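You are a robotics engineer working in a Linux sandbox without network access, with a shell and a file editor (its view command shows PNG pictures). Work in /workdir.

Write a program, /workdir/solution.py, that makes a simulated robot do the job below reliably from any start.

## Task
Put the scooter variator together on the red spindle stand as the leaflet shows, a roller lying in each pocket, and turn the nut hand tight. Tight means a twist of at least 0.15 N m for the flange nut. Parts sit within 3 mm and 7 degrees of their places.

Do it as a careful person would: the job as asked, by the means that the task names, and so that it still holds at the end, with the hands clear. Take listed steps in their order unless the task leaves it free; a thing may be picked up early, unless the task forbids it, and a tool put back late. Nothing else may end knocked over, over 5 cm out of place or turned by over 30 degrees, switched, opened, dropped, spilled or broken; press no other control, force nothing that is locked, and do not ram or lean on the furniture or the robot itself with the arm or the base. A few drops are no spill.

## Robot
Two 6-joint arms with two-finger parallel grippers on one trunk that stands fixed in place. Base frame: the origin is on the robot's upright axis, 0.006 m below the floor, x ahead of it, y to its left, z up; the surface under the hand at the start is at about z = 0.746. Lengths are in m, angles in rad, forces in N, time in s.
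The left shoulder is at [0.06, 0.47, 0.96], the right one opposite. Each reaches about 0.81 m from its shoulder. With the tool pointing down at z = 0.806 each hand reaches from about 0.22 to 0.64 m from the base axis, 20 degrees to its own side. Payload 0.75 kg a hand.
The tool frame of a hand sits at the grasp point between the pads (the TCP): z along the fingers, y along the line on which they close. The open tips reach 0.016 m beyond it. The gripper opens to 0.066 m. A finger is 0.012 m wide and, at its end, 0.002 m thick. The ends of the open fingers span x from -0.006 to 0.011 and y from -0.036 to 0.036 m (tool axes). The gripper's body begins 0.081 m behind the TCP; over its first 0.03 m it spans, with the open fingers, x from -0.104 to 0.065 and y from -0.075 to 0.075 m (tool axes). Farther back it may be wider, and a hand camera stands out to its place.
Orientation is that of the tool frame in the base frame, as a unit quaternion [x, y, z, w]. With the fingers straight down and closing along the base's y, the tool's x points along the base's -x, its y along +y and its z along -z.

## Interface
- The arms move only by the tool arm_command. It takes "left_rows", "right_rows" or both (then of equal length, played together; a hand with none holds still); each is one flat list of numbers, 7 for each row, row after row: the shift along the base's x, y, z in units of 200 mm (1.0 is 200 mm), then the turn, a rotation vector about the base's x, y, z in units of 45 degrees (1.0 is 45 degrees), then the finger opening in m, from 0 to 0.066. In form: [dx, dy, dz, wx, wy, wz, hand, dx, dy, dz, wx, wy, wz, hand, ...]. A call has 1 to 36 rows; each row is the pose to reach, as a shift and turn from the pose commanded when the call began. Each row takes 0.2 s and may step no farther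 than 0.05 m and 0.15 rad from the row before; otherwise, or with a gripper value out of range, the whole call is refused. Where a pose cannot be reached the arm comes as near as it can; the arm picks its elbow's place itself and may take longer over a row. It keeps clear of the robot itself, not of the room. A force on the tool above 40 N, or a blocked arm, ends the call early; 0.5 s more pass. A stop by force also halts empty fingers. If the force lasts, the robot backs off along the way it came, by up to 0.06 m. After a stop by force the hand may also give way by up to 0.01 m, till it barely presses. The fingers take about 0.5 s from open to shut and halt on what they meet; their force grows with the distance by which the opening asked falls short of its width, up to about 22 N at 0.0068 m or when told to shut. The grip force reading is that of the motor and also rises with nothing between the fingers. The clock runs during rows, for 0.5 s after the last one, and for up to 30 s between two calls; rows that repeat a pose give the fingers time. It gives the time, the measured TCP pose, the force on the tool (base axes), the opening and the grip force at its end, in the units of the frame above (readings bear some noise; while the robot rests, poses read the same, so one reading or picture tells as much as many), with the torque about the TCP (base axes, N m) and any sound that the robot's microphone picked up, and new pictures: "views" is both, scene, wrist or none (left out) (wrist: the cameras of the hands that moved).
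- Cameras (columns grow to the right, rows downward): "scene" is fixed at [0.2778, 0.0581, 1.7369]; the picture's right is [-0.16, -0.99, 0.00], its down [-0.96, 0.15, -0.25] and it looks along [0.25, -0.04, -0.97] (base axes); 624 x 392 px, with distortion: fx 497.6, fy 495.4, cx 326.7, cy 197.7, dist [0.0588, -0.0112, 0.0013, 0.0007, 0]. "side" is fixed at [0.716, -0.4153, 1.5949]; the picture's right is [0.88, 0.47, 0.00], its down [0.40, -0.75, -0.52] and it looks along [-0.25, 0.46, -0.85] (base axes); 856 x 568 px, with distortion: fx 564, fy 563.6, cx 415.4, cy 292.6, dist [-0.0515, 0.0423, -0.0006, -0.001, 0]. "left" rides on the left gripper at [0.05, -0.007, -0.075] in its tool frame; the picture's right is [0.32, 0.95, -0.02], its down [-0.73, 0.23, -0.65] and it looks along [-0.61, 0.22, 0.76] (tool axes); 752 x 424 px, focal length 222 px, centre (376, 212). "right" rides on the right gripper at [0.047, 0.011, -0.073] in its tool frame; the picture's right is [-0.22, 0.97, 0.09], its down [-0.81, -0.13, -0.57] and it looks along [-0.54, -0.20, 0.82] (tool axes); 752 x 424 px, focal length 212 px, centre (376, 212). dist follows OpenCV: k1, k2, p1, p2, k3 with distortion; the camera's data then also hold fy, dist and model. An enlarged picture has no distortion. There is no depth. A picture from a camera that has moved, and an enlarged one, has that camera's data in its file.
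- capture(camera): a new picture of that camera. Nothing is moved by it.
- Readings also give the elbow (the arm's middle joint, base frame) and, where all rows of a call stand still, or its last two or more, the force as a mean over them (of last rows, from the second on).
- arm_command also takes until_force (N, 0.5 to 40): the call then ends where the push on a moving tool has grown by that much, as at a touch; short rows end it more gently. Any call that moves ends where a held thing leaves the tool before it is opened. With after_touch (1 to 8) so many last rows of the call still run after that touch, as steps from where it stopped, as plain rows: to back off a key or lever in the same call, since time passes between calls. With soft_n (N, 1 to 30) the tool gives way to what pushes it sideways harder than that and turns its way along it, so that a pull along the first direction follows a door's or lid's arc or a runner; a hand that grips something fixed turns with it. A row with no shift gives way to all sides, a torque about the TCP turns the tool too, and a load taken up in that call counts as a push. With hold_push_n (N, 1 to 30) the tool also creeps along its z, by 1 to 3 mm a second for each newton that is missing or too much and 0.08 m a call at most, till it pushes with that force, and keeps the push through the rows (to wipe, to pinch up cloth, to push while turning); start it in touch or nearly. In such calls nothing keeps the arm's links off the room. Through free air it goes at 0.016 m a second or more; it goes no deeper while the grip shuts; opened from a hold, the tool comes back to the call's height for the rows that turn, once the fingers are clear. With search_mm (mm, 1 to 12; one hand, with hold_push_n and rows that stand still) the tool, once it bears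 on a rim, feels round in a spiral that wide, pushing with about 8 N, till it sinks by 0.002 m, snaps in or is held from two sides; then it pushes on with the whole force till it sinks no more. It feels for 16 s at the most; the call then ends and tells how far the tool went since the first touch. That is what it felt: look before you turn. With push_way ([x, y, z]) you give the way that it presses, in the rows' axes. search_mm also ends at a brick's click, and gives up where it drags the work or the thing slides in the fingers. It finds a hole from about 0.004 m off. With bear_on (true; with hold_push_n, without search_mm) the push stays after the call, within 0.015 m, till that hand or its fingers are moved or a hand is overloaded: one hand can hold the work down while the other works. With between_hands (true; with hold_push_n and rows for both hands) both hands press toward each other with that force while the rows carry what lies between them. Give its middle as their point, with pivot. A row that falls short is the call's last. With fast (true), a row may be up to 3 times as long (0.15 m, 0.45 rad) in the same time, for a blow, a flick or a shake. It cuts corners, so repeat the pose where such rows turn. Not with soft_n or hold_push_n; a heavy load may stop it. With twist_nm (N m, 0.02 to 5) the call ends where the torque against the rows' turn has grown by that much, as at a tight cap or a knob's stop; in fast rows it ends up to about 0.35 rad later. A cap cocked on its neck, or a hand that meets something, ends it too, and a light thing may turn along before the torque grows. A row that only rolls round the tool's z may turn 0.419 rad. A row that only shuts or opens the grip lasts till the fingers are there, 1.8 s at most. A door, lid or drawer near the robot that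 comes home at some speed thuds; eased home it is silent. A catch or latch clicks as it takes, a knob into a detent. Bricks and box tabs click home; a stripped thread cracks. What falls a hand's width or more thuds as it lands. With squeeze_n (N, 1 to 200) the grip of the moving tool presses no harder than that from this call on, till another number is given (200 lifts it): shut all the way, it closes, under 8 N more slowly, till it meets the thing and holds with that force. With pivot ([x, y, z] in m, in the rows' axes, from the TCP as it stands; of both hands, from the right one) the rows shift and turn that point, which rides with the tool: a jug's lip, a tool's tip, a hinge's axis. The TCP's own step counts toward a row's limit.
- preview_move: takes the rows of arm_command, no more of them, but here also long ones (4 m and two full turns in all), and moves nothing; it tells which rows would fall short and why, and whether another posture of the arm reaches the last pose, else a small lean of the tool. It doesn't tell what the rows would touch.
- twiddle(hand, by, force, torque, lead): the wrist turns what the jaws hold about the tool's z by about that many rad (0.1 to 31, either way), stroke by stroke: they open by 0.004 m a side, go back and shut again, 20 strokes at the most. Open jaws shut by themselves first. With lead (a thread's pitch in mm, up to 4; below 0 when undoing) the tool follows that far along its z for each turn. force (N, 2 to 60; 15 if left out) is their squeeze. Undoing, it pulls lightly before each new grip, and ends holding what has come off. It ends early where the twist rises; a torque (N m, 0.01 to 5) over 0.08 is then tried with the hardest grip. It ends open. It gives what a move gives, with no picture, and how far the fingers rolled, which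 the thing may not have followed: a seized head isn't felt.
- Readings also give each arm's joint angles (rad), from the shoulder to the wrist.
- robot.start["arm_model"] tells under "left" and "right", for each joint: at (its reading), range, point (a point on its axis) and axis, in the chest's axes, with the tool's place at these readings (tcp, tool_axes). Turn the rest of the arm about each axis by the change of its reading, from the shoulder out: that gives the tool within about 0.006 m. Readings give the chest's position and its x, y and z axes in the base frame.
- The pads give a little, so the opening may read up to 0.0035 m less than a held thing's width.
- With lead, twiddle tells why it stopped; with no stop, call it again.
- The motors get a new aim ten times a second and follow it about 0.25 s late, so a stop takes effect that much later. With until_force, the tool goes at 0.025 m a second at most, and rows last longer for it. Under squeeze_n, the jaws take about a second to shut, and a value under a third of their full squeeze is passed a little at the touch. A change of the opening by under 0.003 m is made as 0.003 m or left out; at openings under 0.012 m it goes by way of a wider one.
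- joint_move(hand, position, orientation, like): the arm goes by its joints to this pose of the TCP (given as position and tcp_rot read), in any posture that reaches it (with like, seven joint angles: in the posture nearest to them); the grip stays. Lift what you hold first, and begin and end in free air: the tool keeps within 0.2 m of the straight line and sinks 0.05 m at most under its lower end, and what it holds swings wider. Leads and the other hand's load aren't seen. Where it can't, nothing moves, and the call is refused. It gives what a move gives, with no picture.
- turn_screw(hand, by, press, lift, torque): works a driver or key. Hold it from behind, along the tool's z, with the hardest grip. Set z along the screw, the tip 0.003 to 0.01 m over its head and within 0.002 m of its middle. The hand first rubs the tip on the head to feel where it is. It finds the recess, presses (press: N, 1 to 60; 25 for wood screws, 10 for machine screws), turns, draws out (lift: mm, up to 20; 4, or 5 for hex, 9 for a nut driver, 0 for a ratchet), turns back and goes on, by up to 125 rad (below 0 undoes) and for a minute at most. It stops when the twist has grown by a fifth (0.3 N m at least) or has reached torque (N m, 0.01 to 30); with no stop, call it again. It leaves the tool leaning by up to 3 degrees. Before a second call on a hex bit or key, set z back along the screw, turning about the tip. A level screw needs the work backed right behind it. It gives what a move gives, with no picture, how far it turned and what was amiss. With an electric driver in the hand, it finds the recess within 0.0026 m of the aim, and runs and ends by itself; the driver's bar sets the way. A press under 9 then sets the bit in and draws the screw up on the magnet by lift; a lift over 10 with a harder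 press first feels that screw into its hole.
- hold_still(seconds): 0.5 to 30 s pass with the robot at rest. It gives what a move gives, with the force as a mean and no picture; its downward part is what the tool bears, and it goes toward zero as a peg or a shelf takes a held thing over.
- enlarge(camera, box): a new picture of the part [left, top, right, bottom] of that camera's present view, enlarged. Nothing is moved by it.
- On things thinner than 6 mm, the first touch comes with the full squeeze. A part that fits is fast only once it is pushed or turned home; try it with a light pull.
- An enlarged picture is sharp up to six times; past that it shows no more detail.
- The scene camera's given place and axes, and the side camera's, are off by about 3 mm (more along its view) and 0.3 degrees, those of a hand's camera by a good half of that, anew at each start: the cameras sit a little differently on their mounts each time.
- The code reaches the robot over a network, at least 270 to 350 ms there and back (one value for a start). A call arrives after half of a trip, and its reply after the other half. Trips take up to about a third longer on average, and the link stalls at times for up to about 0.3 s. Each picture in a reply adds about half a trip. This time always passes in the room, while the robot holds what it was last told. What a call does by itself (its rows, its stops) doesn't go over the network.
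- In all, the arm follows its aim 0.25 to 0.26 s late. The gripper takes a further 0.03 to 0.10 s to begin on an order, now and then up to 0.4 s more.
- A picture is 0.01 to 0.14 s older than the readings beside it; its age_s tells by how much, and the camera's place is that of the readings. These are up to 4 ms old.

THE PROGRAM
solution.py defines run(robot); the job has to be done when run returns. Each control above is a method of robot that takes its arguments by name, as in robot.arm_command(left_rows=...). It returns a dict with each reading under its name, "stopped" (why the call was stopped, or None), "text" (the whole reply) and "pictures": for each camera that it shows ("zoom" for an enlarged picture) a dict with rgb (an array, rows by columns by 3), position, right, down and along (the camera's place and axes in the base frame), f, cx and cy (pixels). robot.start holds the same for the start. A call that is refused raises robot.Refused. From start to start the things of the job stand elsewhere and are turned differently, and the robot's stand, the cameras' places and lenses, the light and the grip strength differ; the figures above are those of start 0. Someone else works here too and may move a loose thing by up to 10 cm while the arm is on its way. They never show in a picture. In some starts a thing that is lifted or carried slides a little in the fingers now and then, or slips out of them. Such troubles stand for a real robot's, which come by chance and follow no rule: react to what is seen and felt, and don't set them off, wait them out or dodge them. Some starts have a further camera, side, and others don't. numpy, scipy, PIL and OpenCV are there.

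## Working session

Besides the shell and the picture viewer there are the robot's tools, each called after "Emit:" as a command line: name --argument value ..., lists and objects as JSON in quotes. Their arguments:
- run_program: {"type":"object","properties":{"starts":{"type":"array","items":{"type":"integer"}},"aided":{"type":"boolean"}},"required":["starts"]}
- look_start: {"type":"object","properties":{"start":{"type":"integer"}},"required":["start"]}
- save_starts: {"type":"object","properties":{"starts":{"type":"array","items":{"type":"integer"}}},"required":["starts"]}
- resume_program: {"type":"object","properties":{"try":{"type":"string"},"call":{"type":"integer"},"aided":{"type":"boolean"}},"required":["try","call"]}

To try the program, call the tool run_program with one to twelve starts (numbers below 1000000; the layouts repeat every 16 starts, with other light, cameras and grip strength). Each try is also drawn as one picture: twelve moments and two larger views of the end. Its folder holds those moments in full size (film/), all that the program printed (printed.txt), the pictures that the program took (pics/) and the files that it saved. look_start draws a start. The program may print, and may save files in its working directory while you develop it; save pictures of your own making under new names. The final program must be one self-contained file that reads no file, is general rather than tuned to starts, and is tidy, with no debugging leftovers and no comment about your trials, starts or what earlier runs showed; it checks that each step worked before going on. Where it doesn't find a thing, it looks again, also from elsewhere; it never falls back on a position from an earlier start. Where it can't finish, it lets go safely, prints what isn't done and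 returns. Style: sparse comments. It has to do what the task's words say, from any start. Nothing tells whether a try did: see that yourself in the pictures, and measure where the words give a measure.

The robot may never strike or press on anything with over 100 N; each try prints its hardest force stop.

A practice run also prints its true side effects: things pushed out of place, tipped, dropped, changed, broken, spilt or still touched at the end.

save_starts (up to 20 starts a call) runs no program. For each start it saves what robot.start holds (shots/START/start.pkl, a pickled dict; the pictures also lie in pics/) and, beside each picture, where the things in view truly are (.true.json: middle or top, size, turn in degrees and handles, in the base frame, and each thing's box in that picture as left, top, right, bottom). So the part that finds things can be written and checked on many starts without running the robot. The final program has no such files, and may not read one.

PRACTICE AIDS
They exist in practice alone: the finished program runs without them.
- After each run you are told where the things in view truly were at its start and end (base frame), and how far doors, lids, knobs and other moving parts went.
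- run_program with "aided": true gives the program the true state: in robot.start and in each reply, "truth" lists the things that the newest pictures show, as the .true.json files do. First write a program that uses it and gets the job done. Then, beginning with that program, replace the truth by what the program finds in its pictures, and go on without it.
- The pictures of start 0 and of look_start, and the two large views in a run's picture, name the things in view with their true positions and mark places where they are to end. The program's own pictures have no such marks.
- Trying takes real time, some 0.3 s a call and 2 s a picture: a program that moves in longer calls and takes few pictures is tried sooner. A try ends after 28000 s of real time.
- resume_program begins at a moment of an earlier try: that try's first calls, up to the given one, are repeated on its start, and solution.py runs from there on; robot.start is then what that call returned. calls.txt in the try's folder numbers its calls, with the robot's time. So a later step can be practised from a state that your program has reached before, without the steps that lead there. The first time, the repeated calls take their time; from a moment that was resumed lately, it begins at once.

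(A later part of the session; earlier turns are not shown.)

Emit:
run_program --starts '[154,155,156,157,160,161,162,163,164,165,166,167]'

```text
start 154: the program ran to its end; ended at 1478 s after 766 calls; force stops 0; side effects: none; picture: runs/030_start154/film.png
truly, at the start (base frame, m): spindle stand middle [0.539, 0.017, 0.786], turned -84.0 degrees; drive boss middle [0.569, 0.146, 0.766], turned 126.0 degrees; sliding sheave middle [0.446, 0.359, 0.764], turned -123.0 degrees; blue roller middle [0.461, -0.154, 0.759], turned -93.0 degrees; blue roller middle [0.442, -0.188, 0.759], turned -83.0 degrees; blue roller middle [0.491, -0.132, 0.759], turned -83.0 degrees; blue roller middle [0.495, -0.179, 0.759], turned -90.0 degrees; blue roller middle [0.549, -0.135, 0.759], turned -104.0 degrees; blue roller middle [0.531, -0.209, 0.759], turned -87.0 degrees; ramp plate middle [0.653, 0.341, 0.753], turned 136.0 degrees; slide piece middle [0.555, -0.299, 0.758], turned -35.0 degrees; slide piece middle [0.431, -0.281, 0.758], turned -144.0 degrees; slide piece middle [0.439, -0.227, 0.758], turned 92.0 degrees; spacer middle [0.583, 0.224, 0.753], turned 132.0 degrees; flange nut middle [0.641, 0.174, 0.755], turned 74.0 degrees; roller board middle [0.507, -0.205, 0.746], turned -95.0 degrees
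truly, at the end (base frame, m): spindle stand middle [0.301, -0.008, 0.786], turned -91.0 degrees; drive boss middle [0.301, -0.008, 0.782], turned 92.0 degrees; sliding sheave middle [0.301, -0.008, 0.788], turned -155.0 degrees; blue roller middle [0.303, 0.017, 0.785], turned -95.0 degrees; blue roller middle [0.299, -0.032, 0.785], turned -95.0 degrees; blue roller middle [0.323, 0.003, 0.785], turned -155.0 degrees; blue roller middle [0.279, -0.018, 0.785], turned -155.0 degrees; blue roller middle [0.281, 0.007, 0.785], turned -35.0 degrees; blue roller middle [0.321, -0.022, 0.785], turned -35.0 degrees; ramp plate middle [0.3, -0.008, 0.803], turned 84.0 degrees; slide piece middle [0.34, -0.011, 0.798], turned -5.0 degrees; slide piece middle [0.278, -0.04, 0.798], turned -125.0 degrees; slide piece middle [0.285, 0.028, 0.798], turned 115.0 degrees; spacer middle [0.301, -0.008, 0.815], turned 91.0 degrees; flange nut middle [0.301, -0.008, 0.825], turned -31.0 degrees; roller board middle [0.507, -0.205, 0.746], turned -95.0 degrees
The variator is together and its nut is tight.

start 155: the program ran to its end; ended at 1441 s after 737 calls; force stops 0; side effects: none; picture: runs/030_start155/film.png
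truly, at the start (base frame, m): spindle stand middle [0.444, -0.03, 0.79], turned -156.0 degrees; drive boss middle [0.451, 0.126, 0.772], turned 37.0 degrees; sliding sheave middle [0.407, 0.26, 0.777], turned 68.0 degrees; blue roller middle [0.425, -0.188, 0.764], turned -71.0 degrees; blue roller middle [0.441, -0.289, 0.764], turned -97.0 degrees; blue roller middle [0.468, -0.198, 0.764], turned -94.0 degrees; blue roller middle [0.472, -0.252, 0.764], turned -98.0 degrees; blue roller middle [0.53, -0.212, 0.764], turned -89.0 degrees; blue roller middle [0.542, -0.256, 0.764], turned -87.0 degrees; ramp plate middle [0.617, 0.321, 0.76], turned -67.0 degrees; slide piece middle [0.496, -0.33, 0.763], turned 64.0 degrees; slide piece middle [0.488, -0.306, 0.763], turned 120.0 degrees; slide piece middle [0.566, -0.296, 0.763], turned -102.0 degrees; spacer middle [0.523, 0.29, 0.76], turned 66.0 degrees; flange nut middle [0.627, 0.184, 0.761], turned 10.0 degrees; sheave board middle [0.52, 0.21, 0.75], turned -81.0 degrees
truly, at the end (base frame, m): spindle stand middle [0.332, -0.004, 0.79], turned -149.0 degrees; drive boss middle [0.332, -0.004, 0.786], turned 22.0 degrees; sliding sheave middle [0.333, -0.004, 0.792], turned 26.0 degrees; blue roller middle [0.335, 0.02, 0.789], turned -95.0 degrees; blue roller middle [0.313, 0.009, 0.789], turned -34.0 degrees; blue roller middle [0.331, -0.028, 0.789], turned -95.0 degrees; blue roller middle [0.354, 0.007, 0.789], turned -154.0 degrees; blue roller middle [0.311, -0.014, 0.789], turned -154.0 degrees; blue roller middle [0.352, -0.017, 0.789], turned 146.0 degrees; ramp plate middle [0.333, -0.004, 0.806], turned -96.0 degrees; slide piece middle [0.295, -0.001, 0.801], turned 175.0 degrees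; slide piece middle [0.354, 0.027, 0.801], turned 55.0 degrees; slide piece middle [0.348, -0.038, 0.801], turned -65.0 degrees; spacer middle [0.332, -0.004, 0.818], turned 19.0 degrees; flange nut middle [0.332, -0.004, 0.828], turned -109.0 degrees; roller board middle [0.493, -0.269, 0.751], turned -87.0 degrees
The variator is together and its nut is tight.

start 156: the program ran to its end; ended at 1385 s after 725 calls; force stops 0; side effects: none; picture: runs/030_start156/film.png
truly, at the start (base frame, m): spindle stand middle [0.504, 0.0, 0.777], turned -83.0 degrees; drive boss middle [0.427, 0.17, 0.758], turned -68.0 degrees; sliding sheave middle [0.498, 0.282, 0.763], turned -36.0 degrees; blue roller middle [0.448, -0.161, 0.75], turned 74.0 degrees; blue roller middle [0.459, -0.237, 0.75], turned 69.0 degrees; blue roller middle [0.499, -0.209, 0.75], turned 71.0 degrees; blue roller middle [0.508, -0.251, 0.75], turned 87.0 degrees; blue roller middle [0.562, -0.212, 0.75], turned 84.0 degrees; blue roller middle [0.547, -0.259, 0.75], turned -97.0 degrees; ramp plate middle [0.667, 0.283, 0.748], turned -87.0 degrees; slide piece middle [0.461, -0.326, 0.749], turned -42.0 degrees; slide piece middle [0.422, -0.331, 0.749], turned -111.0 degrees; slide piece middle [0.587, -0.242, 0.749], turned -179.0 degrees; spacer middle [0.454, 0.218, 0.745], turned -68.0 degrees; flange nut middle [0.55, 0.134, 0.746], turned 90.0 degrees; roller board middle [0.493, -0.263, 0.738], turned -97.0 degrees
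truly, at the end (base frame, m): spindle stand middle [0.322, -0.005, 0.777], turned -78.0 degrees; drive boss middle [0.322, -0.005, 0.773], turned -83.0 degrees; sliding sheave middle [0.322, -0.005, 0.779], turned -88.0 degrees; blue roller middle [0.322, 0.019, 0.777], turned 92.0 degrees; blue roller middle [0.323, -0.03, 0.777], turned 92.0 degrees; blue roller middle [0.343, 0.008, 0.777], turned 32.0 degrees; blue roller middle [0.302, -0.018, 0.777], turned 32.0 degrees; blue roller middle [0.301, 0.006, 0.777], turned 152.0 degrees; blue roller middle [0.344, -0.017, 0.777], turned 152.0 degrees; ramp plate middle [0.323, -0.005, 0.794], turned -89.0 degrees; slide piece middle [0.341, 0.029, 0.789], turned 62.0 degrees; slide piece middle [0.284, -0.006, 0.789], turned -179.0 degrees; slide piece middle [0.343, -0.038, 0.789], turned -58.0 degrees; spacer middle [0.322, -0.005, 0.806], turned -95.0 degrees; flange nut middle [0.322, -0.005, 0.816], turned 102.0 degrees; yellow cloth middle [0.419, -0.539, 0.755], its own corners [[0.507, -0.602, 0.739], [0.489, -0.523, 0.733], [0.474, -0.443, 0.732], [0.337, -0.61, 0.733]], 24% lying open
The variator is together and its nut is tight.

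start 157: the program ran to its end; ended at 1740 s after 939 calls; force stops 0; side effects: none; picture: runs/030_start157/film.png
truly, at the start (base frame, m): spindle stand middle [0.489, -0.088, 0.783], turned -55.0 degrees; drive boss middle [0.56, 0.122, 0.762], turned 76.0 degrees; sliding sheave middle [0.412, 0.183, 0.768], turned -153.0 degrees; blue roller middle [0.433, -0.246, 0.754], turned 88.0 degrees; blue roller middle [0.439, -0.294, 0.754], turned 94.0 degrees; blue roller middle [0.469, -0.242, 0.754], turned 111.0 degrees; blue roller middle [0.472, -0.297, 0.754], turned 92.0 degrees; blue roller middle [0.524, -0.234, 0.754], turned 82.0 degrees; blue roller middle [0.531, -0.284, 0.754], turned -90.0 degrees; ramp plate middle [0.561, 0.239, 0.753], turned -150.0 degrees; slide piece middle [0.507, -0.323, 0.753], turned -21.0 degrees; slide piece middle [0.407, -0.381, 0.753], turned 117.0 degrees; slide piece middle [0.408, -0.296, 0.753], turned -5.0 degrees; spacer middle [0.415, 0.052, 0.749], turned 118.0 degrees; flange nut middle [0.609, 0.081, 0.751], turned -44.0 degrees; roller board middle [0.493, -0.301, 0.741], turned -86.0 degrees
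truly, at the end (base frame, m): spindle stand middle [0.325, -0.004, 0.783], turned -70.0 degrees; drive boss middle [0.325, -0.004, 0.778], turned 51.0 degrees; sliding sheave middle [0.325, -0.004, 0.784], turned -151.0 degrees; blue roller middle [0.347, 0.008, 0.782], turned 29.0 degrees; blue roller middle [0.325, -0.029, 0.782], turned 89.0 degrees; blue roller middle [0.303, -0.016, 0.782], turned 29.0 degrees; blue roller middle [0.347, -0.017, 0.782], turned 149.0 degrees; blue roller middle [0.325, 0.021, 0.782], turned 89.0 degrees; blue roller middle [0.304, 0.009, 0.782], turned 149.0 degrees; ramp plate middle [0.325, -0.004, 0.8], turned -152.0 degrees; slide piece middle [0.365, -0.005, 0.794], turned -2.0 degrees; slide piece middle [0.304, -0.037, 0.794], turned -122.0 degrees; slide piece middle [0.306, 0.031, 0.794], turned 118.0 degrees; spacer middle [0.325, -0.004, 0.812], turned 102.0 degrees; flange nut middle [0.325, -0.004, 0.822], turned -119.0 degrees; roller board middle [0.493, -0.301, 0.741], turned -86.0 degrees
The variator is together and its nut is tight.

start 160: the program ran to its end; ended at 1560 s after 833 calls; force stops 0; side effects: none; picture: runs/030_start160/film.png
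truly, at the start (base frame, m): spindle stand middle [0.554, -0.003, 0.791], turned 8.0 degrees; drive boss middle [0.444, 0.138, 0.773], turned -46.0 degrees; sliding sheave middle [0.422, 0.268, 0.776], turned 57.0 degrees; blue roller middle [0.458, -0.163, 0.764], turned 92.0 degrees; blue roller middle [0.472, -0.254, 0.764], turned -107.0 degrees; blue roller middle [0.516, -0.163, 0.764], turned -102.0 degrees; blue roller middle [0.524, -0.216, 0.764], turned 99.0 degrees; blue roller middle [0.585, -0.164, 0.764], turned 91.0 degrees; blue roller middle [0.578, -0.218, 0.764], turned 70.0 degrees; ramp plate middle [0.658, 0.276, 0.76], turned 92.0 degrees; slide piece middle [0.576, -0.279, 0.763], turned 116.0 degrees; slide piece middle [0.435, -0.24, 0.763], turned -12.0 degrees; slide piece middle [0.504, -0.299, 0.763], turned 100.0 degrees; spacer middle [0.65, 0.152, 0.76], turned 145.0 degrees; flange nut middle [0.508, 0.1, 0.761], turned 154.0 degrees; roller board middle [0.522, -0.25, 0.752], turned -94.0 degrees
truly, at the end (base frame, m): spindle stand middle [0.328, -0.001, 0.791], turned 7.0 degrees; drive boss middle [0.328, -0.001, 0.787], turned -81.0 degrees; sliding sheave middle [0.328, -0.001, 0.793], turned 19.0 degrees; blue roller middle [0.333, 0.023, 0.791], turned 79.0 degrees; blue roller middle [0.305, -0.009, 0.791], turned -161.0 degrees; blue roller middle [0.324, -0.025, 0.791], turned -101.0 degrees; blue roller middle [0.351, 0.007, 0.791], turned 19.0 degrees; blue roller middle [0.31, 0.015, 0.791], turned 139.0 degrees; blue roller middle [0.347, -0.017, 0.791], turned 139.0 degrees; ramp plate middle [0.328, 0.0, 0.808], turned 18.0 degrees; slide piece middle [0.29, 0.007, 0.803], turned 169.0 degrees; slide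 piece middle [0.354, 0.028, 0.803], turned 49.0 degrees; slide piece middle [0.341, -0.037, 0.803], turned -71.0 degrees; spacer middle [0.328, 0.0, 0.82], turned 116.0 degrees; flange nut middle [0.328, -0.001, 0.83], turned 147.0 degrees; yellow cloth middle [0.435, -0.547, 0.769], its own corners [[0.524, -0.609, 0.753], [0.505, -0.53, 0.748], [0.488, -0.45, 0.746], [0.354, -0.62, 0.747]], 24% lying open
The variator is together and its nut is tight.

start 161: the program ran to its end; ended at 1284 s after 692 calls; force stops 0; side effects: none; picture: runs/030_start161/film.png
truly, at the start (base frame, m): spindle stand middle [0.502, 0.022, 0.781], turned -9.0 degrees; drive boss middle [0.585, 0.181, 0.762], turned -77.0 degrees; sliding sheave middle [0.41, 0.323, 0.763], turned 12.0 degrees; blue roller middle [0.421, -0.147, 0.754], turned -96.0 degrees; blue roller middle [0.412, -0.201, 0.754], turned -91.0 degrees; blue roller middle [0.495, -0.189, 0.754], turned -114.0 degrees; blue roller middle [0.468, -0.214, 0.754], turned -110.0 degrees; blue roller middle [0.536, -0.183, 0.754], turned -101.0 degrees; blue roller middle [0.5, -0.233, 0.754], turned 91.0 degrees; ramp plate middle [0.577, 0.303, 0.752], turned 129.0 degrees; slide piece middle [0.446, -0.318, 0.753], turned -35.0 degrees; slide piece middle [0.514, -0.331, 0.753], turned 10.0 degrees; slide piece middle [0.522, -0.15, 0.753], turned 126.0 degrees; spacer middle [0.429, 0.226, 0.749], turned -5.0 degrees; flange nut middle [0.494, 0.211, 0.75], turned -77.0 degrees; roller board middle [0.471, -0.247, 0.741], turned -101.0 degrees
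truly, at the end (base frame, m): spindle stand middle [0.31, -0.003, 0.781], turned -8.0 degrees; drive boss middle [0.31, -0.003, 0.776], turned -125.0 degrees; sliding sheave middle [0.311, -0.003, 0.782], turned -43.0 degrees; blue roller middle [0.316, 0.021, 0.78], turned -103.0 degrees; blue roller middle [0.305, -0.026, 0.78], turned -103.0 degrees; blue roller middle [0.334, 0.005, 0.78], turned -162.0 degrees; blue roller middle [0.288, -0.01, 0.78], turned -162.0 degrees; blue roller middle [0.293, 0.014, 0.78], turned -43.0 degrees; blue roller middle [0.328, -0.019, 0.78], turned 137.0 degrees; ramp plate middle [0.31, -0.003, 0.797], turned 76.0 degrees; slide piece middle [0.299, 0.034, 0.792], turned 107.0 degrees; slide piece middle [0.348, -0.011, 0.792], turned -13.0 degrees; slide piece middle [0.284, -0.031, 0.792], turned -133.0 degrees; spacer middle [0.31, -0.003, 0.809], turned -32.0 degrees; flange nut middle [0.31, -0.003, 0.819], turned -27.0 degrees; yellow cloth middle [0.377, -0.519, 0.758], its own corners [[0.464, -0.585, 0.743], [0.448, -0.506, 0.737], [0.435, -0.425, 0.736], [0.293, -0.588, 0.736]], 24% lying open
The variator is together and its nut is tight.

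start 162: the program ran to its end; ended at 1980 s after 951 calls; force stops 0; side effects: none; picture: runs/030_start162/film.png
truly, at the start (base frame, m): spindle stand middle [0.487, 0.023, 0.785], turned -85.0 degrees; drive boss middle [0.519, 0.186, 0.767], turned -87.0 degrees; sliding sheave middle [0.448, 0.314, 0.773], turned -58.0 degrees; blue roller middle [0.456, -0.087, 0.757], turned -92.0 degrees; blue roller middle [0.43, -0.188, 0.757], turned 72.0 degrees; blue roller middle [0.513, -0.14, 0.757], turned 92.0 degrees; blue roller middle [0.514, -0.171, 0.757], turned 83.0 degrees; blue roller middle [0.55, -0.105, 0.757], turned 76.0 degrees; blue roller middle [0.553, -0.193, 0.757], turned 80.0 degrees; ramp plate middle [0.645, 0.316, 0.757], turned 122.0 degrees; slide piece middle [0.532, -0.281, 0.756], turned 35.0 degrees; slide piece middle [0.507, -0.288, 0.756], turned 35.0 degrees; slide piece middle [0.538, -0.242, 0.756], turned 48.0 degrees; spacer middle [0.606, 0.127, 0.749], turned -35.0 degrees; flange nut middle [0.637, 0.234, 0.755], turned 53.0 degrees; roller board middle [0.498, -0.194, 0.745], turned -100.0 degrees
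truly, at the end (base frame, m): spindle stand middle [0.328, 0.007, 0.785], turned -92.0 degrees; drive boss middle [0.328, 0.007, 0.781], turned -116.0 degrees; sliding sheave middle [0.328, 0.007, 0.787], turned -90.0 degrees; blue roller middle [0.328, 0.032, 0.785], turned -90.0 degrees; blue roller middle [0.328, -0.018, 0.785], turned 90.0 degrees; blue roller middle [0.349, 0.02, 0.785], turned 30.0 degrees; blue roller middle [0.349, -0.006, 0.785], turned -30.0 degrees; blue roller middle [0.306, -0.006, 0.785], turned 30.0 degrees; blue roller middle [0.306, 0.02, 0.785], turned 150.0 degrees; ramp plate middle [0.327, 0.008, 0.802], turned 28.0 degrees; slide piece middle [0.347, -0.027, 0.797], turned -60.0 degrees; slide piece middle [0.288, 0.008, 0.797], turned 179.0 degrees; slide piece middle [0.348, 0.04, 0.797], turned 59.0 degrees; spacer middle [0.328, 0.007, 0.815], turned -93.0 degrees; flange nut middle [0.328, 0.007, 0.825], turned 51.0 degrees; yellow cloth middle [0.417, -0.501, 0.762], its own corners [[0.506, -0.563, 0.747], [0.487, -0.484, 0.741], [0.47, -0.404, 0.74], [0.336, -0.574, 0.74]], 24% lying open
The variator is together and its nut is tight.

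start 163: the program ran to its end; ended at 1404 s after 770 calls; force stops 0; side effects: none; picture: runs/030_start163/film.png
truly, at the start (base frame, m): spindle stand middle [0.513, 0.083, 0.779], turned -177.0 degrees; drive boss middle [0.634, 0.226, 0.759], turned -8.0 degrees; sliding sheave middle [0.458, 0.371, 0.765], turned 40.0 degrees; blue roller middle [0.496, -0.104, 0.751], turned 70.0 degrees; blue roller middle [0.463, -0.136, 0.751], turned 86.0 degrees; blue roller middle [0.528, -0.095, 0.751], turned -105.0 degrees; blue roller middle [0.531, -0.174, 0.751], turned -91.0 degrees; blue roller middle [0.591, -0.138, 0.751], turned 85.0 degrees; blue roller middle [0.564, -0.157, 0.751], turned -126.0 degrees; ramp plate middle [0.645, 0.375, 0.749], turned -150.0 degrees; slide piece middle [0.558, -0.279, 0.75], turned 162.0 degrees; slide piece middle [0.454, -0.188, 0.75], turned -12.0 degrees; slide piece middle [0.455, -0.069, 0.75], turned -57.0 degrees; spacer middle [0.449, 0.271, 0.747], turned -14.0 degrees; flange nut middle [0.537, 0.237, 0.748], turned -7.0 degrees; roller board middle [0.526, -0.165, 0.739], turned -107.0 degrees
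truly, at the end (base frame, m): spindle stand middle [0.309, -0.006, 0.779], turned 173.0 degrees; drive boss middle [0.309, -0.006, 0.774], turned -59.0 degrees; sliding sheave middle [0.309, -0.006, 0.78], turned -36.0 degrees; blue roller middle [0.331, 0.004, 0.778], turned 24.0 degrees; blue roller middle [0.311, 0.018, 0.778], turned 84.0 degrees; blue roller middle [0.307, -0.03, 0.778], turned -96.0 degrees; blue roller middle [0.287, -0.016, 0.778], turned -156.0 degrees; blue roller middle [0.329, -0.02, 0.778], turned 144.0 degrees; blue roller middle [0.29, 0.008, 0.778], turned -36.0 degrees; ramp plate middle [0.309, -0.006, 0.795], turned -157.0 degrees; slide piece middle [0.347, -0.01, 0.79], turned -6.0 degrees; slide piece middle [0.294, 0.029, 0.79], turned 114.0 degrees; slide piece middle [0.286, -0.037, 0.79], turned -126.0 degrees; spacer middle [0.309, -0.006, 0.807], turned -54.0 degrees; flange nut middle [0.309, -0.006, 0.817], turned 121.0 degrees; yellow cloth middle [0.471, -0.48, 0.756], its own corners [[0.565, -0.535, 0.741], [0.54, -0.458, 0.735], [0.517, -0.379, 0.734], [0.396, -0.558, 0.734]], 24% lying open
The variator is together and its nut is tight.

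start 164: the program ran to its end; ended at 1515 s after 746 calls; force stops 0; side effects: none; picture: runs/030_start164/film.png
truly, at the start (base frame, m): spindle stand middle [0.462, -0.038, 0.79], turned -104.0 degrees; drive boss middle [0.519, 0.041, 0.756], turned 158.0 degrees; sliding sheave middle [0.43, 0.259, 0.769], turned 16.0 degrees; blue roller middle [0.458, -0.179, 0.764], turned -101.0 degrees; blue roller middle [0.438, -0.254, 0.764], turned -79.0 degrees; blue roller middle [0.478, -0.205, 0.764], turned -90.0 degrees; blue roller middle [0.474, -0.262, 0.764], turned -87.0 degrees; blue roller middle [0.542, -0.185, 0.764], turned -90.0 degrees; blue roller middle [0.53, -0.273, 0.764], turned -106.0 degrees; ramp plate middle [0.698, 0.215, 0.762], turned 90.0 degrees; slide piece middle [0.566, -0.268, 0.763], turned 102.0 degrees; slide piece middle [0.411, -0.209, 0.763], turned 118.0 degrees; slide piece middle [0.406, -0.259, 0.763], turned 7.0 degrees; spacer middle [0.488, 0.155, 0.76], turned -28.0 degrees; flange nut middle [0.465, 0.097, 0.761], turned 143.0 degrees; roller board middle [0.49, -0.251, 0.751], turned -93.0 degrees
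truly, at the end (base frame, m): spindle stand middle [0.318, -0.005, 0.79], turned -110.0 degrees; drive boss middle [0.318, -0.005, 0.786], turned -73.0 degrees; sliding sheave middle [0.318, -0.005, 0.792], turned -33.0 degrees; blue roller middle [0.319, 0.019, 0.789], turned -93.0 degrees; blue roller middle [0.339, 0.006, 0.789], turned -153.0 degrees; blue roller middle [0.316, -0.029, 0.789], turned -93.0 degrees; blue roller middle [0.298, 0.007, 0.789], turned -33.0 degrees; blue roller middle [0.297, -0.016, 0.789], turned -153.0 degrees; blue roller middle [0.338, -0.018, 0.789], turned -33.0 degrees; ramp plate middle [0.318, -0.005, 0.807], turned 85.0 degrees; slide piece middle [0.297, -0.036, 0.801], turned -124.0 degrees; slide piece middle [0.356, -0.008, 0.801], turned -4.0 degrees; slide piece middle [0.302, 0.029, 0.801], turned 116.0 degrees; spacer middle [0.318, -0.005, 0.818], turned -57.0 degrees; flange nut middle [0.318, -0.005, 0.828], turned 163.0 degrees; yellow cloth middle [0.391, -0.566, 0.769], its own corners [[0.477, -0.632, 0.753], [0.462, -0.553, 0.747], [0.45, -0.472, 0.746], [0.307, -0.634, 0.747]], 24% lying open
The variator is together and its nut is tight.

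start 165: the program ran to its end; ended at 1368 s after 737 calls; force stops 0; side effects: none; picture: runs/030_start165/film.png
truly, at the start (base frame, m): spindle stand middle [0.543, 0.04, 0.79], turned 179.0 degrees; drive boss middle [0.599, 0.202, 0.771], turned -170.0 degrees; sliding sheave middle [0.467, 0.365, 0.77], turned 178.0 degrees; blue roller middle [0.449, -0.11, 0.762], turned -136.0 degrees; blue roller middle [0.434, -0.182, 0.763], turned -114.0 degrees; blue roller middle [0.482, -0.154, 0.762], turned 55.0 degrees; blue roller middle [0.467, -0.199, 0.762], turned 73.0 degrees; blue roller middle [0.537, -0.167, 0.762], turned 71.0 degrees; blue roller middle [0.532, -0.253, 0.762], turned 74.0 degrees; ramp plate middle [0.683, 0.316, 0.762], turned -146.0 degrees; slide piece middle [0.448, -0.242, 0.762], turned 88.0 degrees; slide piece middle [0.573, -0.197, 0.762], turned -127.0 degrees; slide piece middle [0.553, -0.284, 0.762], turned 50.0 degrees; spacer middle [0.618, 0.157, 0.759], turned 138.0 degrees; flange nut middle [0.548, 0.217, 0.76], turned 144.0 degrees; roller board middle [0.478, -0.213, 0.75], turned -114.0 degrees
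truly, at the end (base frame, m): spindle stand middle [0.315, -0.01, 0.79], turned -177.0 degrees; drive boss middle [0.315, -0.01, 0.786], turned 156.0 degrees; sliding sheave middle [0.315, -0.01, 0.791], turned 150.0 degrees; blue roller middle [0.336, 0.002, 0.789], turned -150.0 degrees; blue roller middle [0.294, -0.023, 0.789], turned -150.0 degrees; blue roller middle [0.315, 0.014, 0.789], turned 90.0 degrees; blue roller middle [0.315, -0.035, 0.789], turned 90.0 degrees; blue roller middle [0.294, 0.002, 0.789], turned 150.0 degrees; blue roller middle [0.336, -0.022, 0.789], turned -30.0 degrees; ramp plate middle [0.314, -0.01, 0.807], turned 149.0 degrees; slide piece middle [0.334, 0.023, 0.801], turned 59.0 degrees; slide piece middle [0.276, -0.01, 0.801], turned 180.0 degrees; slide piece middle [0.334, -0.044, 0.801], turned -61.0 degrees; spacer middle [0.315, -0.01, 0.819], turned 106.0 degrees; flange nut middle [0.315, -0.01, 0.828], turned 102.0 degrees; yellow cloth middle [0.411, -0.495, 0.767], its own corners [[0.497, -0.561, 0.752], [0.482, -0.482, 0.746], [0.469, -0.401, 0.745], [0.327, -0.563, 0.745]], 24% lying open
The variator is together and its nut is tight.

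start 166: the program ran to its end; ended at 1517 s after 805 calls; force stops 0; side effects: none; picture: runs/030_start166/film.png
truly, at the start (base frame, m): spindle stand middle [0.53, -0.048, 0.791], turned 96.0 degrees; drive boss middle [0.645, 0.033, 0.772], turned -63.0 degrees; sliding sheave middle [0.504, 0.244, 0.777], turned 108.0 degrees; blue roller middle [0.46, -0.237, 0.764], turned 101.0 degrees; blue roller middle [0.461, -0.297, 0.764], turned 99.0 degrees; blue roller middle [0.501, -0.241, 0.764], turned 91.0 degrees; blue roller middle [0.501, -0.29, 0.764], turned 97.0 degrees; blue roller middle [0.585, -0.247, 0.764], turned 93.0 degrees; blue roller middle [0.555, -0.312, 0.764], turned 106.0 degrees; ramp plate middle [0.718, 0.216, 0.762], turned 175.0 degrees; slide piece middle [0.431, -0.302, 0.763], turned 123.0 degrees; slide piece middle [0.641, -0.269, 0.753], turned 23.0 degrees; slide piece middle [0.513, -0.404, 0.763], turned -32.0 degrees; spacer middle [0.609, 0.241, 0.76], turned -151.0 degrees; flange nut middle [0.631, 0.101, 0.761], turned 112.0 degrees; roller board middle [0.522, -0.321, 0.752], turned -89.0 degrees
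truly, at the end (base frame, m): spindle stand middle [0.332, -0.006, 0.791], turned 98.0 degrees; drive boss middle [0.332, -0.006, 0.786], turned -157.0 degrees; sliding sheave middle [0.332, -0.006, 0.792], turned 76.0 degrees; blue roller middle [0.338, 0.017, 0.79], turned 76.0 degrees; blue roller middle [0.327, -0.029, 0.79], turned 76.0 degrees; blue roller middle [0.355, 0.0, 0.79], turned 16.0 degrees; blue roller middle [0.309, -0.013, 0.79], turned 16.0 degrees; blue roller middle [0.316, 0.01, 0.79], turned 136.0 degrees; blue roller middle [0.349, -0.023, 0.79], turned 136.0 degrees; ramp plate middle [0.332, -0.006, 0.807], turned 75.0 degrees; slide piece middle [0.306, -0.033, 0.802], turned -134.0 degrees; slide piece middle [0.322, 0.03, 0.802], turned 106.0 degrees; slide piece middle [0.369, -0.016, 0.802], turned -15.0 degrees; spacer middle [0.332, -0.006, 0.819], turned 168.0 degrees; flange nut middle [0.332, -0.006, 0.828], turned -78.0 degrees; roller board middle [0.522, -0.321, 0.752], turned -89.0 degrees
The variator is together and its nut is tight.

start 167: the program ran to its end; ended at 1433 s after 740 calls; force stops 0; side effects: none; picture: runs/030_start167/film.png
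truly, at the start (base frame, m): spindle stand middle [0.492, 0.101, 0.787], turned 122.0 degrees; drive boss middle [0.507, 0.369, 0.767], turned 63.0 degrees; sliding sheave middle [0.367, 0.389, 0.767], turned 58.0 degrees; blue roller middle [0.474, -0.046, 0.759], turned 94.0 degrees; blue roller middle [0.467, -0.102, 0.759], turned 79.0 degrees; blue roller middle [0.495, -0.078, 0.759], turned 86.0 degrees; blue roller middle [0.513, -0.119, 0.759], turned 94.0 degrees; blue roller middle [0.556, -0.04, 0.759], turned 102.0 degrees; blue roller middle [0.554, -0.095, 0.759], turned 102.0 degrees; ramp plate middle [0.626, 0.407, 0.757], turned -87.0 degrees; slide piece middle [0.517, -0.21, 0.758], turned 113.0 degrees; slide piece middle [0.491, -0.164, 0.758], turned 99.0 degrees; slide piece middle [0.468, -0.237, 0.748], turned -167.0 degrees; spacer middle [0.557, 0.325, 0.755], turned 57.0 degrees; flange nut middle [0.492, 0.287, 0.756], turned 151.0 degrees; roller board middle [0.514, -0.128, 0.747], turned -86.0 degrees
truly, at the end (base frame, m): spindle stand middle [0.317, 0.002, 0.787], turned 126.0 degrees; drive boss middle [0.317, 0.002, 0.782], turned 11.0 degrees; sliding sheave middle [0.317, 0.002, 0.788], turned 22.0 degrees; blue roller middle [0.32, 0.026, 0.786], turned 82.0 degrees; blue roller middle [0.314, -0.022, 0.786], turned 82.0 degrees; blue roller middle [0.34, 0.011, 0.786], turned 22.0 degrees; blue roller middle [0.294, -0.007, 0.786], turned 22.0 degrees; blue roller middle [0.298, 0.018, 0.786], turned -38.0 degrees; blue roller middle [0.336, -0.013, 0.786], turned -38.0 degrees; ramp plate middle [0.317, 0.002, 0.803], turned -99.0 degrees; slide piece middle [0.279, 0.008, 0.798], turned 172.0 degrees; slide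 piece middle [0.341, 0.032, 0.798], turned 52.0 degrees; slide piece middle [0.331, -0.034, 0.798], turned -68.0 degrees; spacer middle [0.317, 0.002, 0.815], turned 4.0 degrees; flange nut middle [0.317, 0.002, 0.825], turned 35.0 degrees; yellow cloth middle [0.481, -0.43, 0.764], its own corners [[0.578, -0.479, 0.748], [0.548, -0.404, 0.743], [0.521, -0.327, 0.741], [0.41, -0.512, 0.742]], 24% lying open
The variator is together and its nut is tight.
```

```bash
cd /workdir && rm -rf /tmp/src_30 && cp -r src /tmp/src_30 && cp solution.py /tmp/solution_30.py && cat exp/dbg.py && ls runs/030_start157 && tail -5 runs/030_start157/calls.txt | cut -c1-300 && ls runs/025_start153 && cat tr.sh && grep -h " drag \| scraping " runs/025_start*/trace.txt | cut -c1-150
```

```text
# ---------------------------------------------------------------- development only
import pickle,time,traceback,os,resource,io,base64,zlib
np.set_printoptions(precision=1,suppress=True,linewidth=200)
TR=open('trace.txt','w');NP=[0];NC=[0];JOB=[None];QUIET=[0];SET=[]
def trace(*a):
    if a==(None,):return
    if a[0]=='SETBACK':SET.append('%d:%s'%(NC[0],a[1][:60]))
    print('%d'%NC[0],*[('%.4g'%x if isinstance(x,float) else x) for x in a],file=TR,flush=True)
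def overlay(view,items,text):
    im=np.ascontiguousarray(view.rgb[...,::-1])
    for S,T in items:
        if T is None:continue
        X,D=view.shown(S,T)
        if not len(X):continue
        _,uv,n=view.outline(X,D,T);off,cl=view.nearest_edges(uv,n,1.5)
        for u,o,c in zip(uv,off,cl):cv2.circle(im,tuple(np.rint(u*16).astype(int).tolist()),16,(0,255,0) if c>.3 and abs(o)<1.5 else (0,0,255),-1,cv2.LINE_AA,4)
    NP[0]+=1;text='%d %s'%(NC[0],text)
    cv2.putText(im,text,(5,24),0,.8,(0,0,0),5);cv2.putText(im,text,(5,24),0,.8,(0,255,255),2)
    cv2.imwrite('o%04d_%03d.jpg'%(NC[0],NP[0]),im,[cv2.IMWRITE_JPEG_QUALITY,80])
def kind_of(S):return next((k for k,v in JOB[0].shapes.items() if v is S),'group')
_locate=locate;_recognise=recognise;_note_part=Bench.note_part;_scan=Bench.scan;_init=Job.__init__
def locate(view,shape,guesses,*a,**k):
    f=_locate(view,shape,guesses,*a,**k)
    if not QUIET[0]:
        g=gap(guesses[len(guesses)//2],f.T)
        trace('  locate',kind_of(shape),'%.2f %.2f'%(f.score,f.closure),f.count,f.T[:3,3]*1e3,'d',g[:3]*1e3,g[3:]/DEG)
        overlay(view,[(shape,f.T)],'%s %.2f'%(kind_of(shape),f.score))
    return f
def recognise(view,kind,shape,*a):
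    QUIET[0]+=1;f=_recognise(view,kind,shape,*a);QUIET[0]-=1
    if not QUIET[0]:
        trace('  recognise',kind,'%.2f %.2f'%(f.score,f.closure),f.count,*([] if f.T is None else [f.T[:3,3]*1e3,angle_between(f.T[:3,2],EZ)/DEG]))
        overlay(view,[(shape,f.T)],'%s %.2f'%(kind,f.score))
    return f
def scan(*a):
    QUIET[0]+=1
    try:return _scan(*a)
    finally:QUIET[0]-=1
def init(self,r):JOB[0]=self;_init(self,r)
Bench.scan=scan;Job.__init__=init
class Spy:
    def __init__(s,r):s.r=r;s.start=r.start;s.Refused=r.Refused;s.time=0
    def __getattr__(s,n):
        def call(**k):
            try:r=getattr(s.r,n)(**k)
            except s.Refused as e:trace('REFUSED',n,e);raise
            if NC[0]==2000:NC[0]+=1;raise Defeat('the cap on calls is reached')
            NC[0]+=1;s.time=r.get('time',s.time)
            extra=[l for l in r['text'].split('\n') if not l.startswith(('time','left_','right_','chest','left joints','right joints','truth'))]
            if extra and n not in('enlarge','capture'):trace('   >',n,' | '.join(extra)[:400])
            return r
        return call
class Pk(pickle.Pickler):
    def persistent_id(s,o):
        if isinstance(o,Spy):return 'robot'
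        if isinstance(o,type) and globals().get(o.__name__) is o and o in(Job,Arm,Chain,Part):return o.__name__
def save(job,name):
    shapes,job.shapes=job.shapes,None
    pics={s:{k:v for k,v in job.robot.start['pictures'][s].items() if k!='rgb'} for s in('left','right')}
    for a in job.arms:a.reply={k:v for k,v in a.reply.items() if k!='pictures'}
    Pk(open('state_%04d_%s.pkl'%(NC[0],name),'wb'),2).dump((job,pics));job.shapes=shapes
def load(robot,blob):
    class Un(pickle.Unpickler):
        def persistent_load(s,n):return robot if n=='robot' else globals()[n]
    job,pics=Un(io.BytesIO(zlib.decompress(base64.b64decode(blob)))).load();job.rescale(job.scale)
    robot.start=dict(robot.start);robot.start['pictures']={s:dict(v,rgb=np.zeros((424,752,3),np.uint8)) for s,v in pics.items()}
    return job
_run=run
def run(robot):
    t0=time.time();robot=Spy(robot)
    try:
        if 'STATE' in globals():
            NC[0]=CALL;job=JOB[0]=load(robot,STATE)
            if 'rest' in globals():rest(job)
            else:
                Job.wake=Job.get_bearings=lambda s:None
                try:job.work()
                finally:job.withdraw()
        else:_run(robot)
        save(JOB[0],'end')
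    except Exception:
        trace(traceback.format_exc());print(traceback.format_exc().strip().split('\n')[-1][-150:])
    print('calls %d sim %.0f real %.0f cpu %.0f'%(NC[0],robot.time,time.time()-t0,time.process_time()),len(SET),'setbacks')
calls.txt
film
film.png
pics
printed.txt
solution.py
935 1731.5 s joint_move
936 1733.9 s arm_command
937 1734.2 s enlarge
938 1735.5 s enlarge
939 1739.9 s arm_command
calls.txt
film
film.png
o0011_001.jpg
o0013_002.jpg
o0018_003.jpg
o0033_004.jpg
o0038_005.jpg
o0050_006.jpg
o0053_007.jpg
o0056_008.jpg
o0061_009.jpg
o0080_010.jpg
o0084_011.jpg
o0102_012.jpg
o0105_013.jpg
o0108_014.jpg
o0113_015.jpg
o0116_016.jpg
o0119_017.jpg
o0152_018.jpg
o0155_019.jpg
o0160_020.jpg
o0163_021.jpg
o0166_022.jpg
o0188_023.jpg
o0191_024.jpg
o0191_025.jpg
o0196_026.jpg
o0196_027.jpg
o0202_028.jpg
o0202_029.jpg
o0205_030.jpg
o0211_031.jpg
o0216_032.jpg
o0217_033.jpg
o0233_034.jpg
o0233_035.jpg
o0234_036.jpg
o0237_037.jpg
o0237_038.jpg
o0240_039.jpg
o0245_040.jpg
o0250_041.jpg
o0258_042.jpg
o0259_043.jpg
o0271_044.jpg
o0271_045.jpg
o0272_046.jpg
o0275_047.jpg
o0278_048.jpg
o0278_049.jpg
o0281_050.jpg
o0287_051.jpg
o0293_052.jpg
o0293_053.jpg
o0296_054.jpg
o0301_055.jpg
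o0307_056.jpg
o0308_057.jpg
o0316_058.jpg
o0319_059.jpg
o0319_060.jpg
o0322_061.jpg
o0329_062.jpg
o0334_063.jpg
o0335_064.jpg
o0347_065.jpg
o0350_066.jpg
o0350_067.jpg
o0355_068.jpg
o0361_069.jpg
o0361_070.jpg
o0364_071.jpg
o0370_072.jpg
o0376_073.jpg
o0376_074.jpg
o0379_075.jpg
o0385_076.jpg
o0390_077.jpg
o0391_078.jpg
o0399_079.jpg
o0402_080.jpg
o0402_081.jpg
o0405_082.jpg
o0411_083.jpg
o0417_084.jpg
o0418_085.jpg
o0425_086.jpg
o0428_087.jpg
o0428_088.jpg
o0433_089.jpg
o0439_090.jpg
o0439_091.jpg
o0442_092.jpg
o0447_093.jpg
o0453_094.jpg
o0454_095.jpg
o0464_096.jpg
o0467_097.jpg
o0467_098.jpg
o0472_099.jpg
o0478_100.jpg
o0478_101.jpg
o0481_102.jpg
o0487_103.jpg
o0492_104.jpg
o0493_105.jpg
o0504_106.jpg
o0507_107.jpg
o0510_108.jpg
o0510_109.jpg
o0513_110.jpg
o0518_111.jpg
o0523_112.jpg
o0524_113.jpg
o0529_114.jpg
o0530_115.jpg
o0549_116.jpg
o0551_117.jpg
o0552_118.jpg
o0560_119.jpg
o0562_120.jpg
o0563_121.jpg
o0575_122.jpg
o0575_123.jpg
o0576_124.jpg
o0579_125.jpg
o0582_126.jpg
o0582_127.jpg
o0585_128.jpg
o0591_129.jpg
o0597_130.jpg
o0598_131.jpg
o0604_132.jpg
o0605_133.jpg
o0612_134.jpg
o0614_135.jpg
o0615_136.jpg
o0633_137.jpg
o0635_138.jpg
o0636_139.jpg
o0647_140.jpg
o0649_141.jpg
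o0650_142.jpg
o0657_143.jpg
o0663_144.jpg
o0663_145.jpg
o0663_146.jpg
o0664_147.jpg
o0664_148.jpg
o0666_149.jpg
o0666_150.jpg
o0669_151.jpg
o0673_152.jpg
o0674_153.jpg
o0682_154.jpg
o0684_155.jpg
o0685_156.jpg
o0703_157.jpg
o0705_158.jpg
o0706_159.jpg
o0713_160.jpg
o0715_161.jpg
o0716_162.jpg
o0734_163.jpg
o0740_164.jpg
o0740_165.jpg
o0740_166.jpg
o0741_167.jpg
o0741_168.jpg
o0743_169.jpg
o0743_170.jpg
o0746_171.jpg
o0751_172.jpg
o0752_173.jpg
o0760_174.jpg
o0762_175.jpg
o0763_176.jpg
o0778_177.jpg
o0780_178.jpg
o0781_179.jpg
o0791_180.jpg
o0793_181.jpg
o0794_182.jpg
o0812_183.jpg
o0818_184.jpg
o0818_185.jpg
o0818_186.jpg
o0819_187.jpg
o0819_188.jpg
o0821_189.jpg
o0821_190.jpg
o0824_191.jpg
o0829_192.jpg
o0830_193.jpg
o0839_194.jpg
o0839_195.jpg
o0839_196.jpg
o0840_197.jpg
o0840_198.jpg
o0843_199.jpg
o0843_200.jpg
o0846_201.jpg
o0851_202.jpg
o0858_203.jpg
o0859_204.jpg
o0867_205.jpg
o0868_206.jpg
o0889_207.jpg
o0889_208.jpg
o0890_209.jpg
o0890_210.jpg
o0891_211.jpg
o0891_212.jpg
o0894_213.jpg
o0894_214.jpg
o0899_215.jpg
o0899_216.jpg
o0900_217.jpg
o0900_218.jpg
o0901_219.jpg
o0901_220.jpg
o0907_221.jpg
o0907_222.jpg
o0910_223.jpg
o0915_224.jpg
o0921_225.jpg
o0922_226.jpg
o0928_227.jpg
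o0929_228.jpg
o0940_229.jpg
o0940_230.jpg
o0941_231.jpg
o0941_232.jpg
o0942_233.jpg
o0942_234.jpg
o0943_235.jpg
o0946_236.jpg
o0949_237.jpg
o0949_238.jpg
o0952_239.jpg
o0957_240.jpg
o0962_241.jpg
o0963_242.jpg
o0967_243.jpg
o0968_244.jpg
o0977_245.jpg
o0977_246.jpg
o0978_247.jpg
o0981_248.jpg
o0981_249.jpg
o0984_250.jpg
o0991_251.jpg
o0996_252.jpg
o0997_253.jpg
o1011_254.jpg
o1023_255.jpg
o1033_256.jpg
o1042_257.jpg
o1051_258.jpg
o1062_259.jpg
o1076_260.jpg
o1076_261.jpg
o1077_262.jpg
pics
printed.txt
solution.py
state_0185_0.pkl
state_0234_1.pkl
state_0272_2.pkl
state_0316_3.pkl
state_0347_4.pkl
state_0399_5.pkl
state_0425_6.pkl
state_0464_7.pkl
state_0504_8.pkl
state_0576_9.pkl
state_0840_10.pkl
state_0891_11.pkl
state_0943_12.pkl
state_0978_13.pkl
state_1078_end.pkl
trace.txt
#!/bin/bash
# tr.sh run_start from to [width]
awk -v a=$2 -v b=$3 '$1>=a && $1<=b' /workdir/runs/${1/_/_start}/trace.txt | sed 's/  */ /g' | cut -c1-${4:-125}
16 scraping 1.068e-05 1.068e-05
19 drag 0.285 33 [-229.2   -2.2    0. ]
40 scraping 3.953e-05 3.953e-05
43 drag 0.02388 12 [-147.9   -7.     0. ]
15 scraping 6.813e-05 6.813e-05
18 drag 0.02498 18 [-180.7  -18.1    0. ]
15 scraping 0.0001036 0.0001036
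18 drag 0.04174 12 [-163.6  -15.4    0. ]
15 scraping 4.18e-05 4.18e-05
17 drag 0.03287 3 [-193.6  -79.8    0. ]
39 drag 0.03236 0 [15.8  5.8  0. ]
16 scraping 5.648e-05 5.648e-05
20 scraping 0.01781 0.01781
24 scraping 0 0
26 drag 0.0163 0 [-73.1   6.1   0. ]
15 scraping 1.985e-06 1.985e-06
18 drag 0.03913 21 [-220.1  -43.3    0. ]
16 scraping 2.504e-05 2.504e-05
19 drag 0.007417 15 [-210.5   47.2    0. ]
43 drag 0.01314 0 [15.2 -6.   0. ]
15 scraping 7.969e-05 7.969e-05
17 drag 0.02291 0 [-162.1  -91.5    0. ]
15 scraping 2.139e-05 2.139e-05
18 drag 0.001837 6 [-171.4  -48.4    0. ]
40 drag 0.02243 0 [13.7  8.2  0. ]
15 scraping 0.04574 0.002985
18 drag 0.2439 30 [-92.7  51.2   0. ]
35 scraping 0.001073 0.001073
38 drag 0.03623 0 [-150.7 -108.4    0. ]
58 scraping 0.0203 0.001963
61 drag 0.03045 18 [-162.2  -19.     0. ]
82 scraping 6.445e-05 6.445e-05
84 drag 0.01191 0 [-76.7 -65.5   0. ]
15 scraping 0.0009777 0.0009777
18 drag 0.01161 0 [-172.4  -73.8    0. ]
15 scraping 4.812e-05 4.812e-05
17 drag 0.0322 0 [-210.5 -124.1    0. ]
41 drag 0.0128 0 [17.5  3.5  0. ]
58 drag 0.02545 0 [-16.   -7.3   0. ]
```

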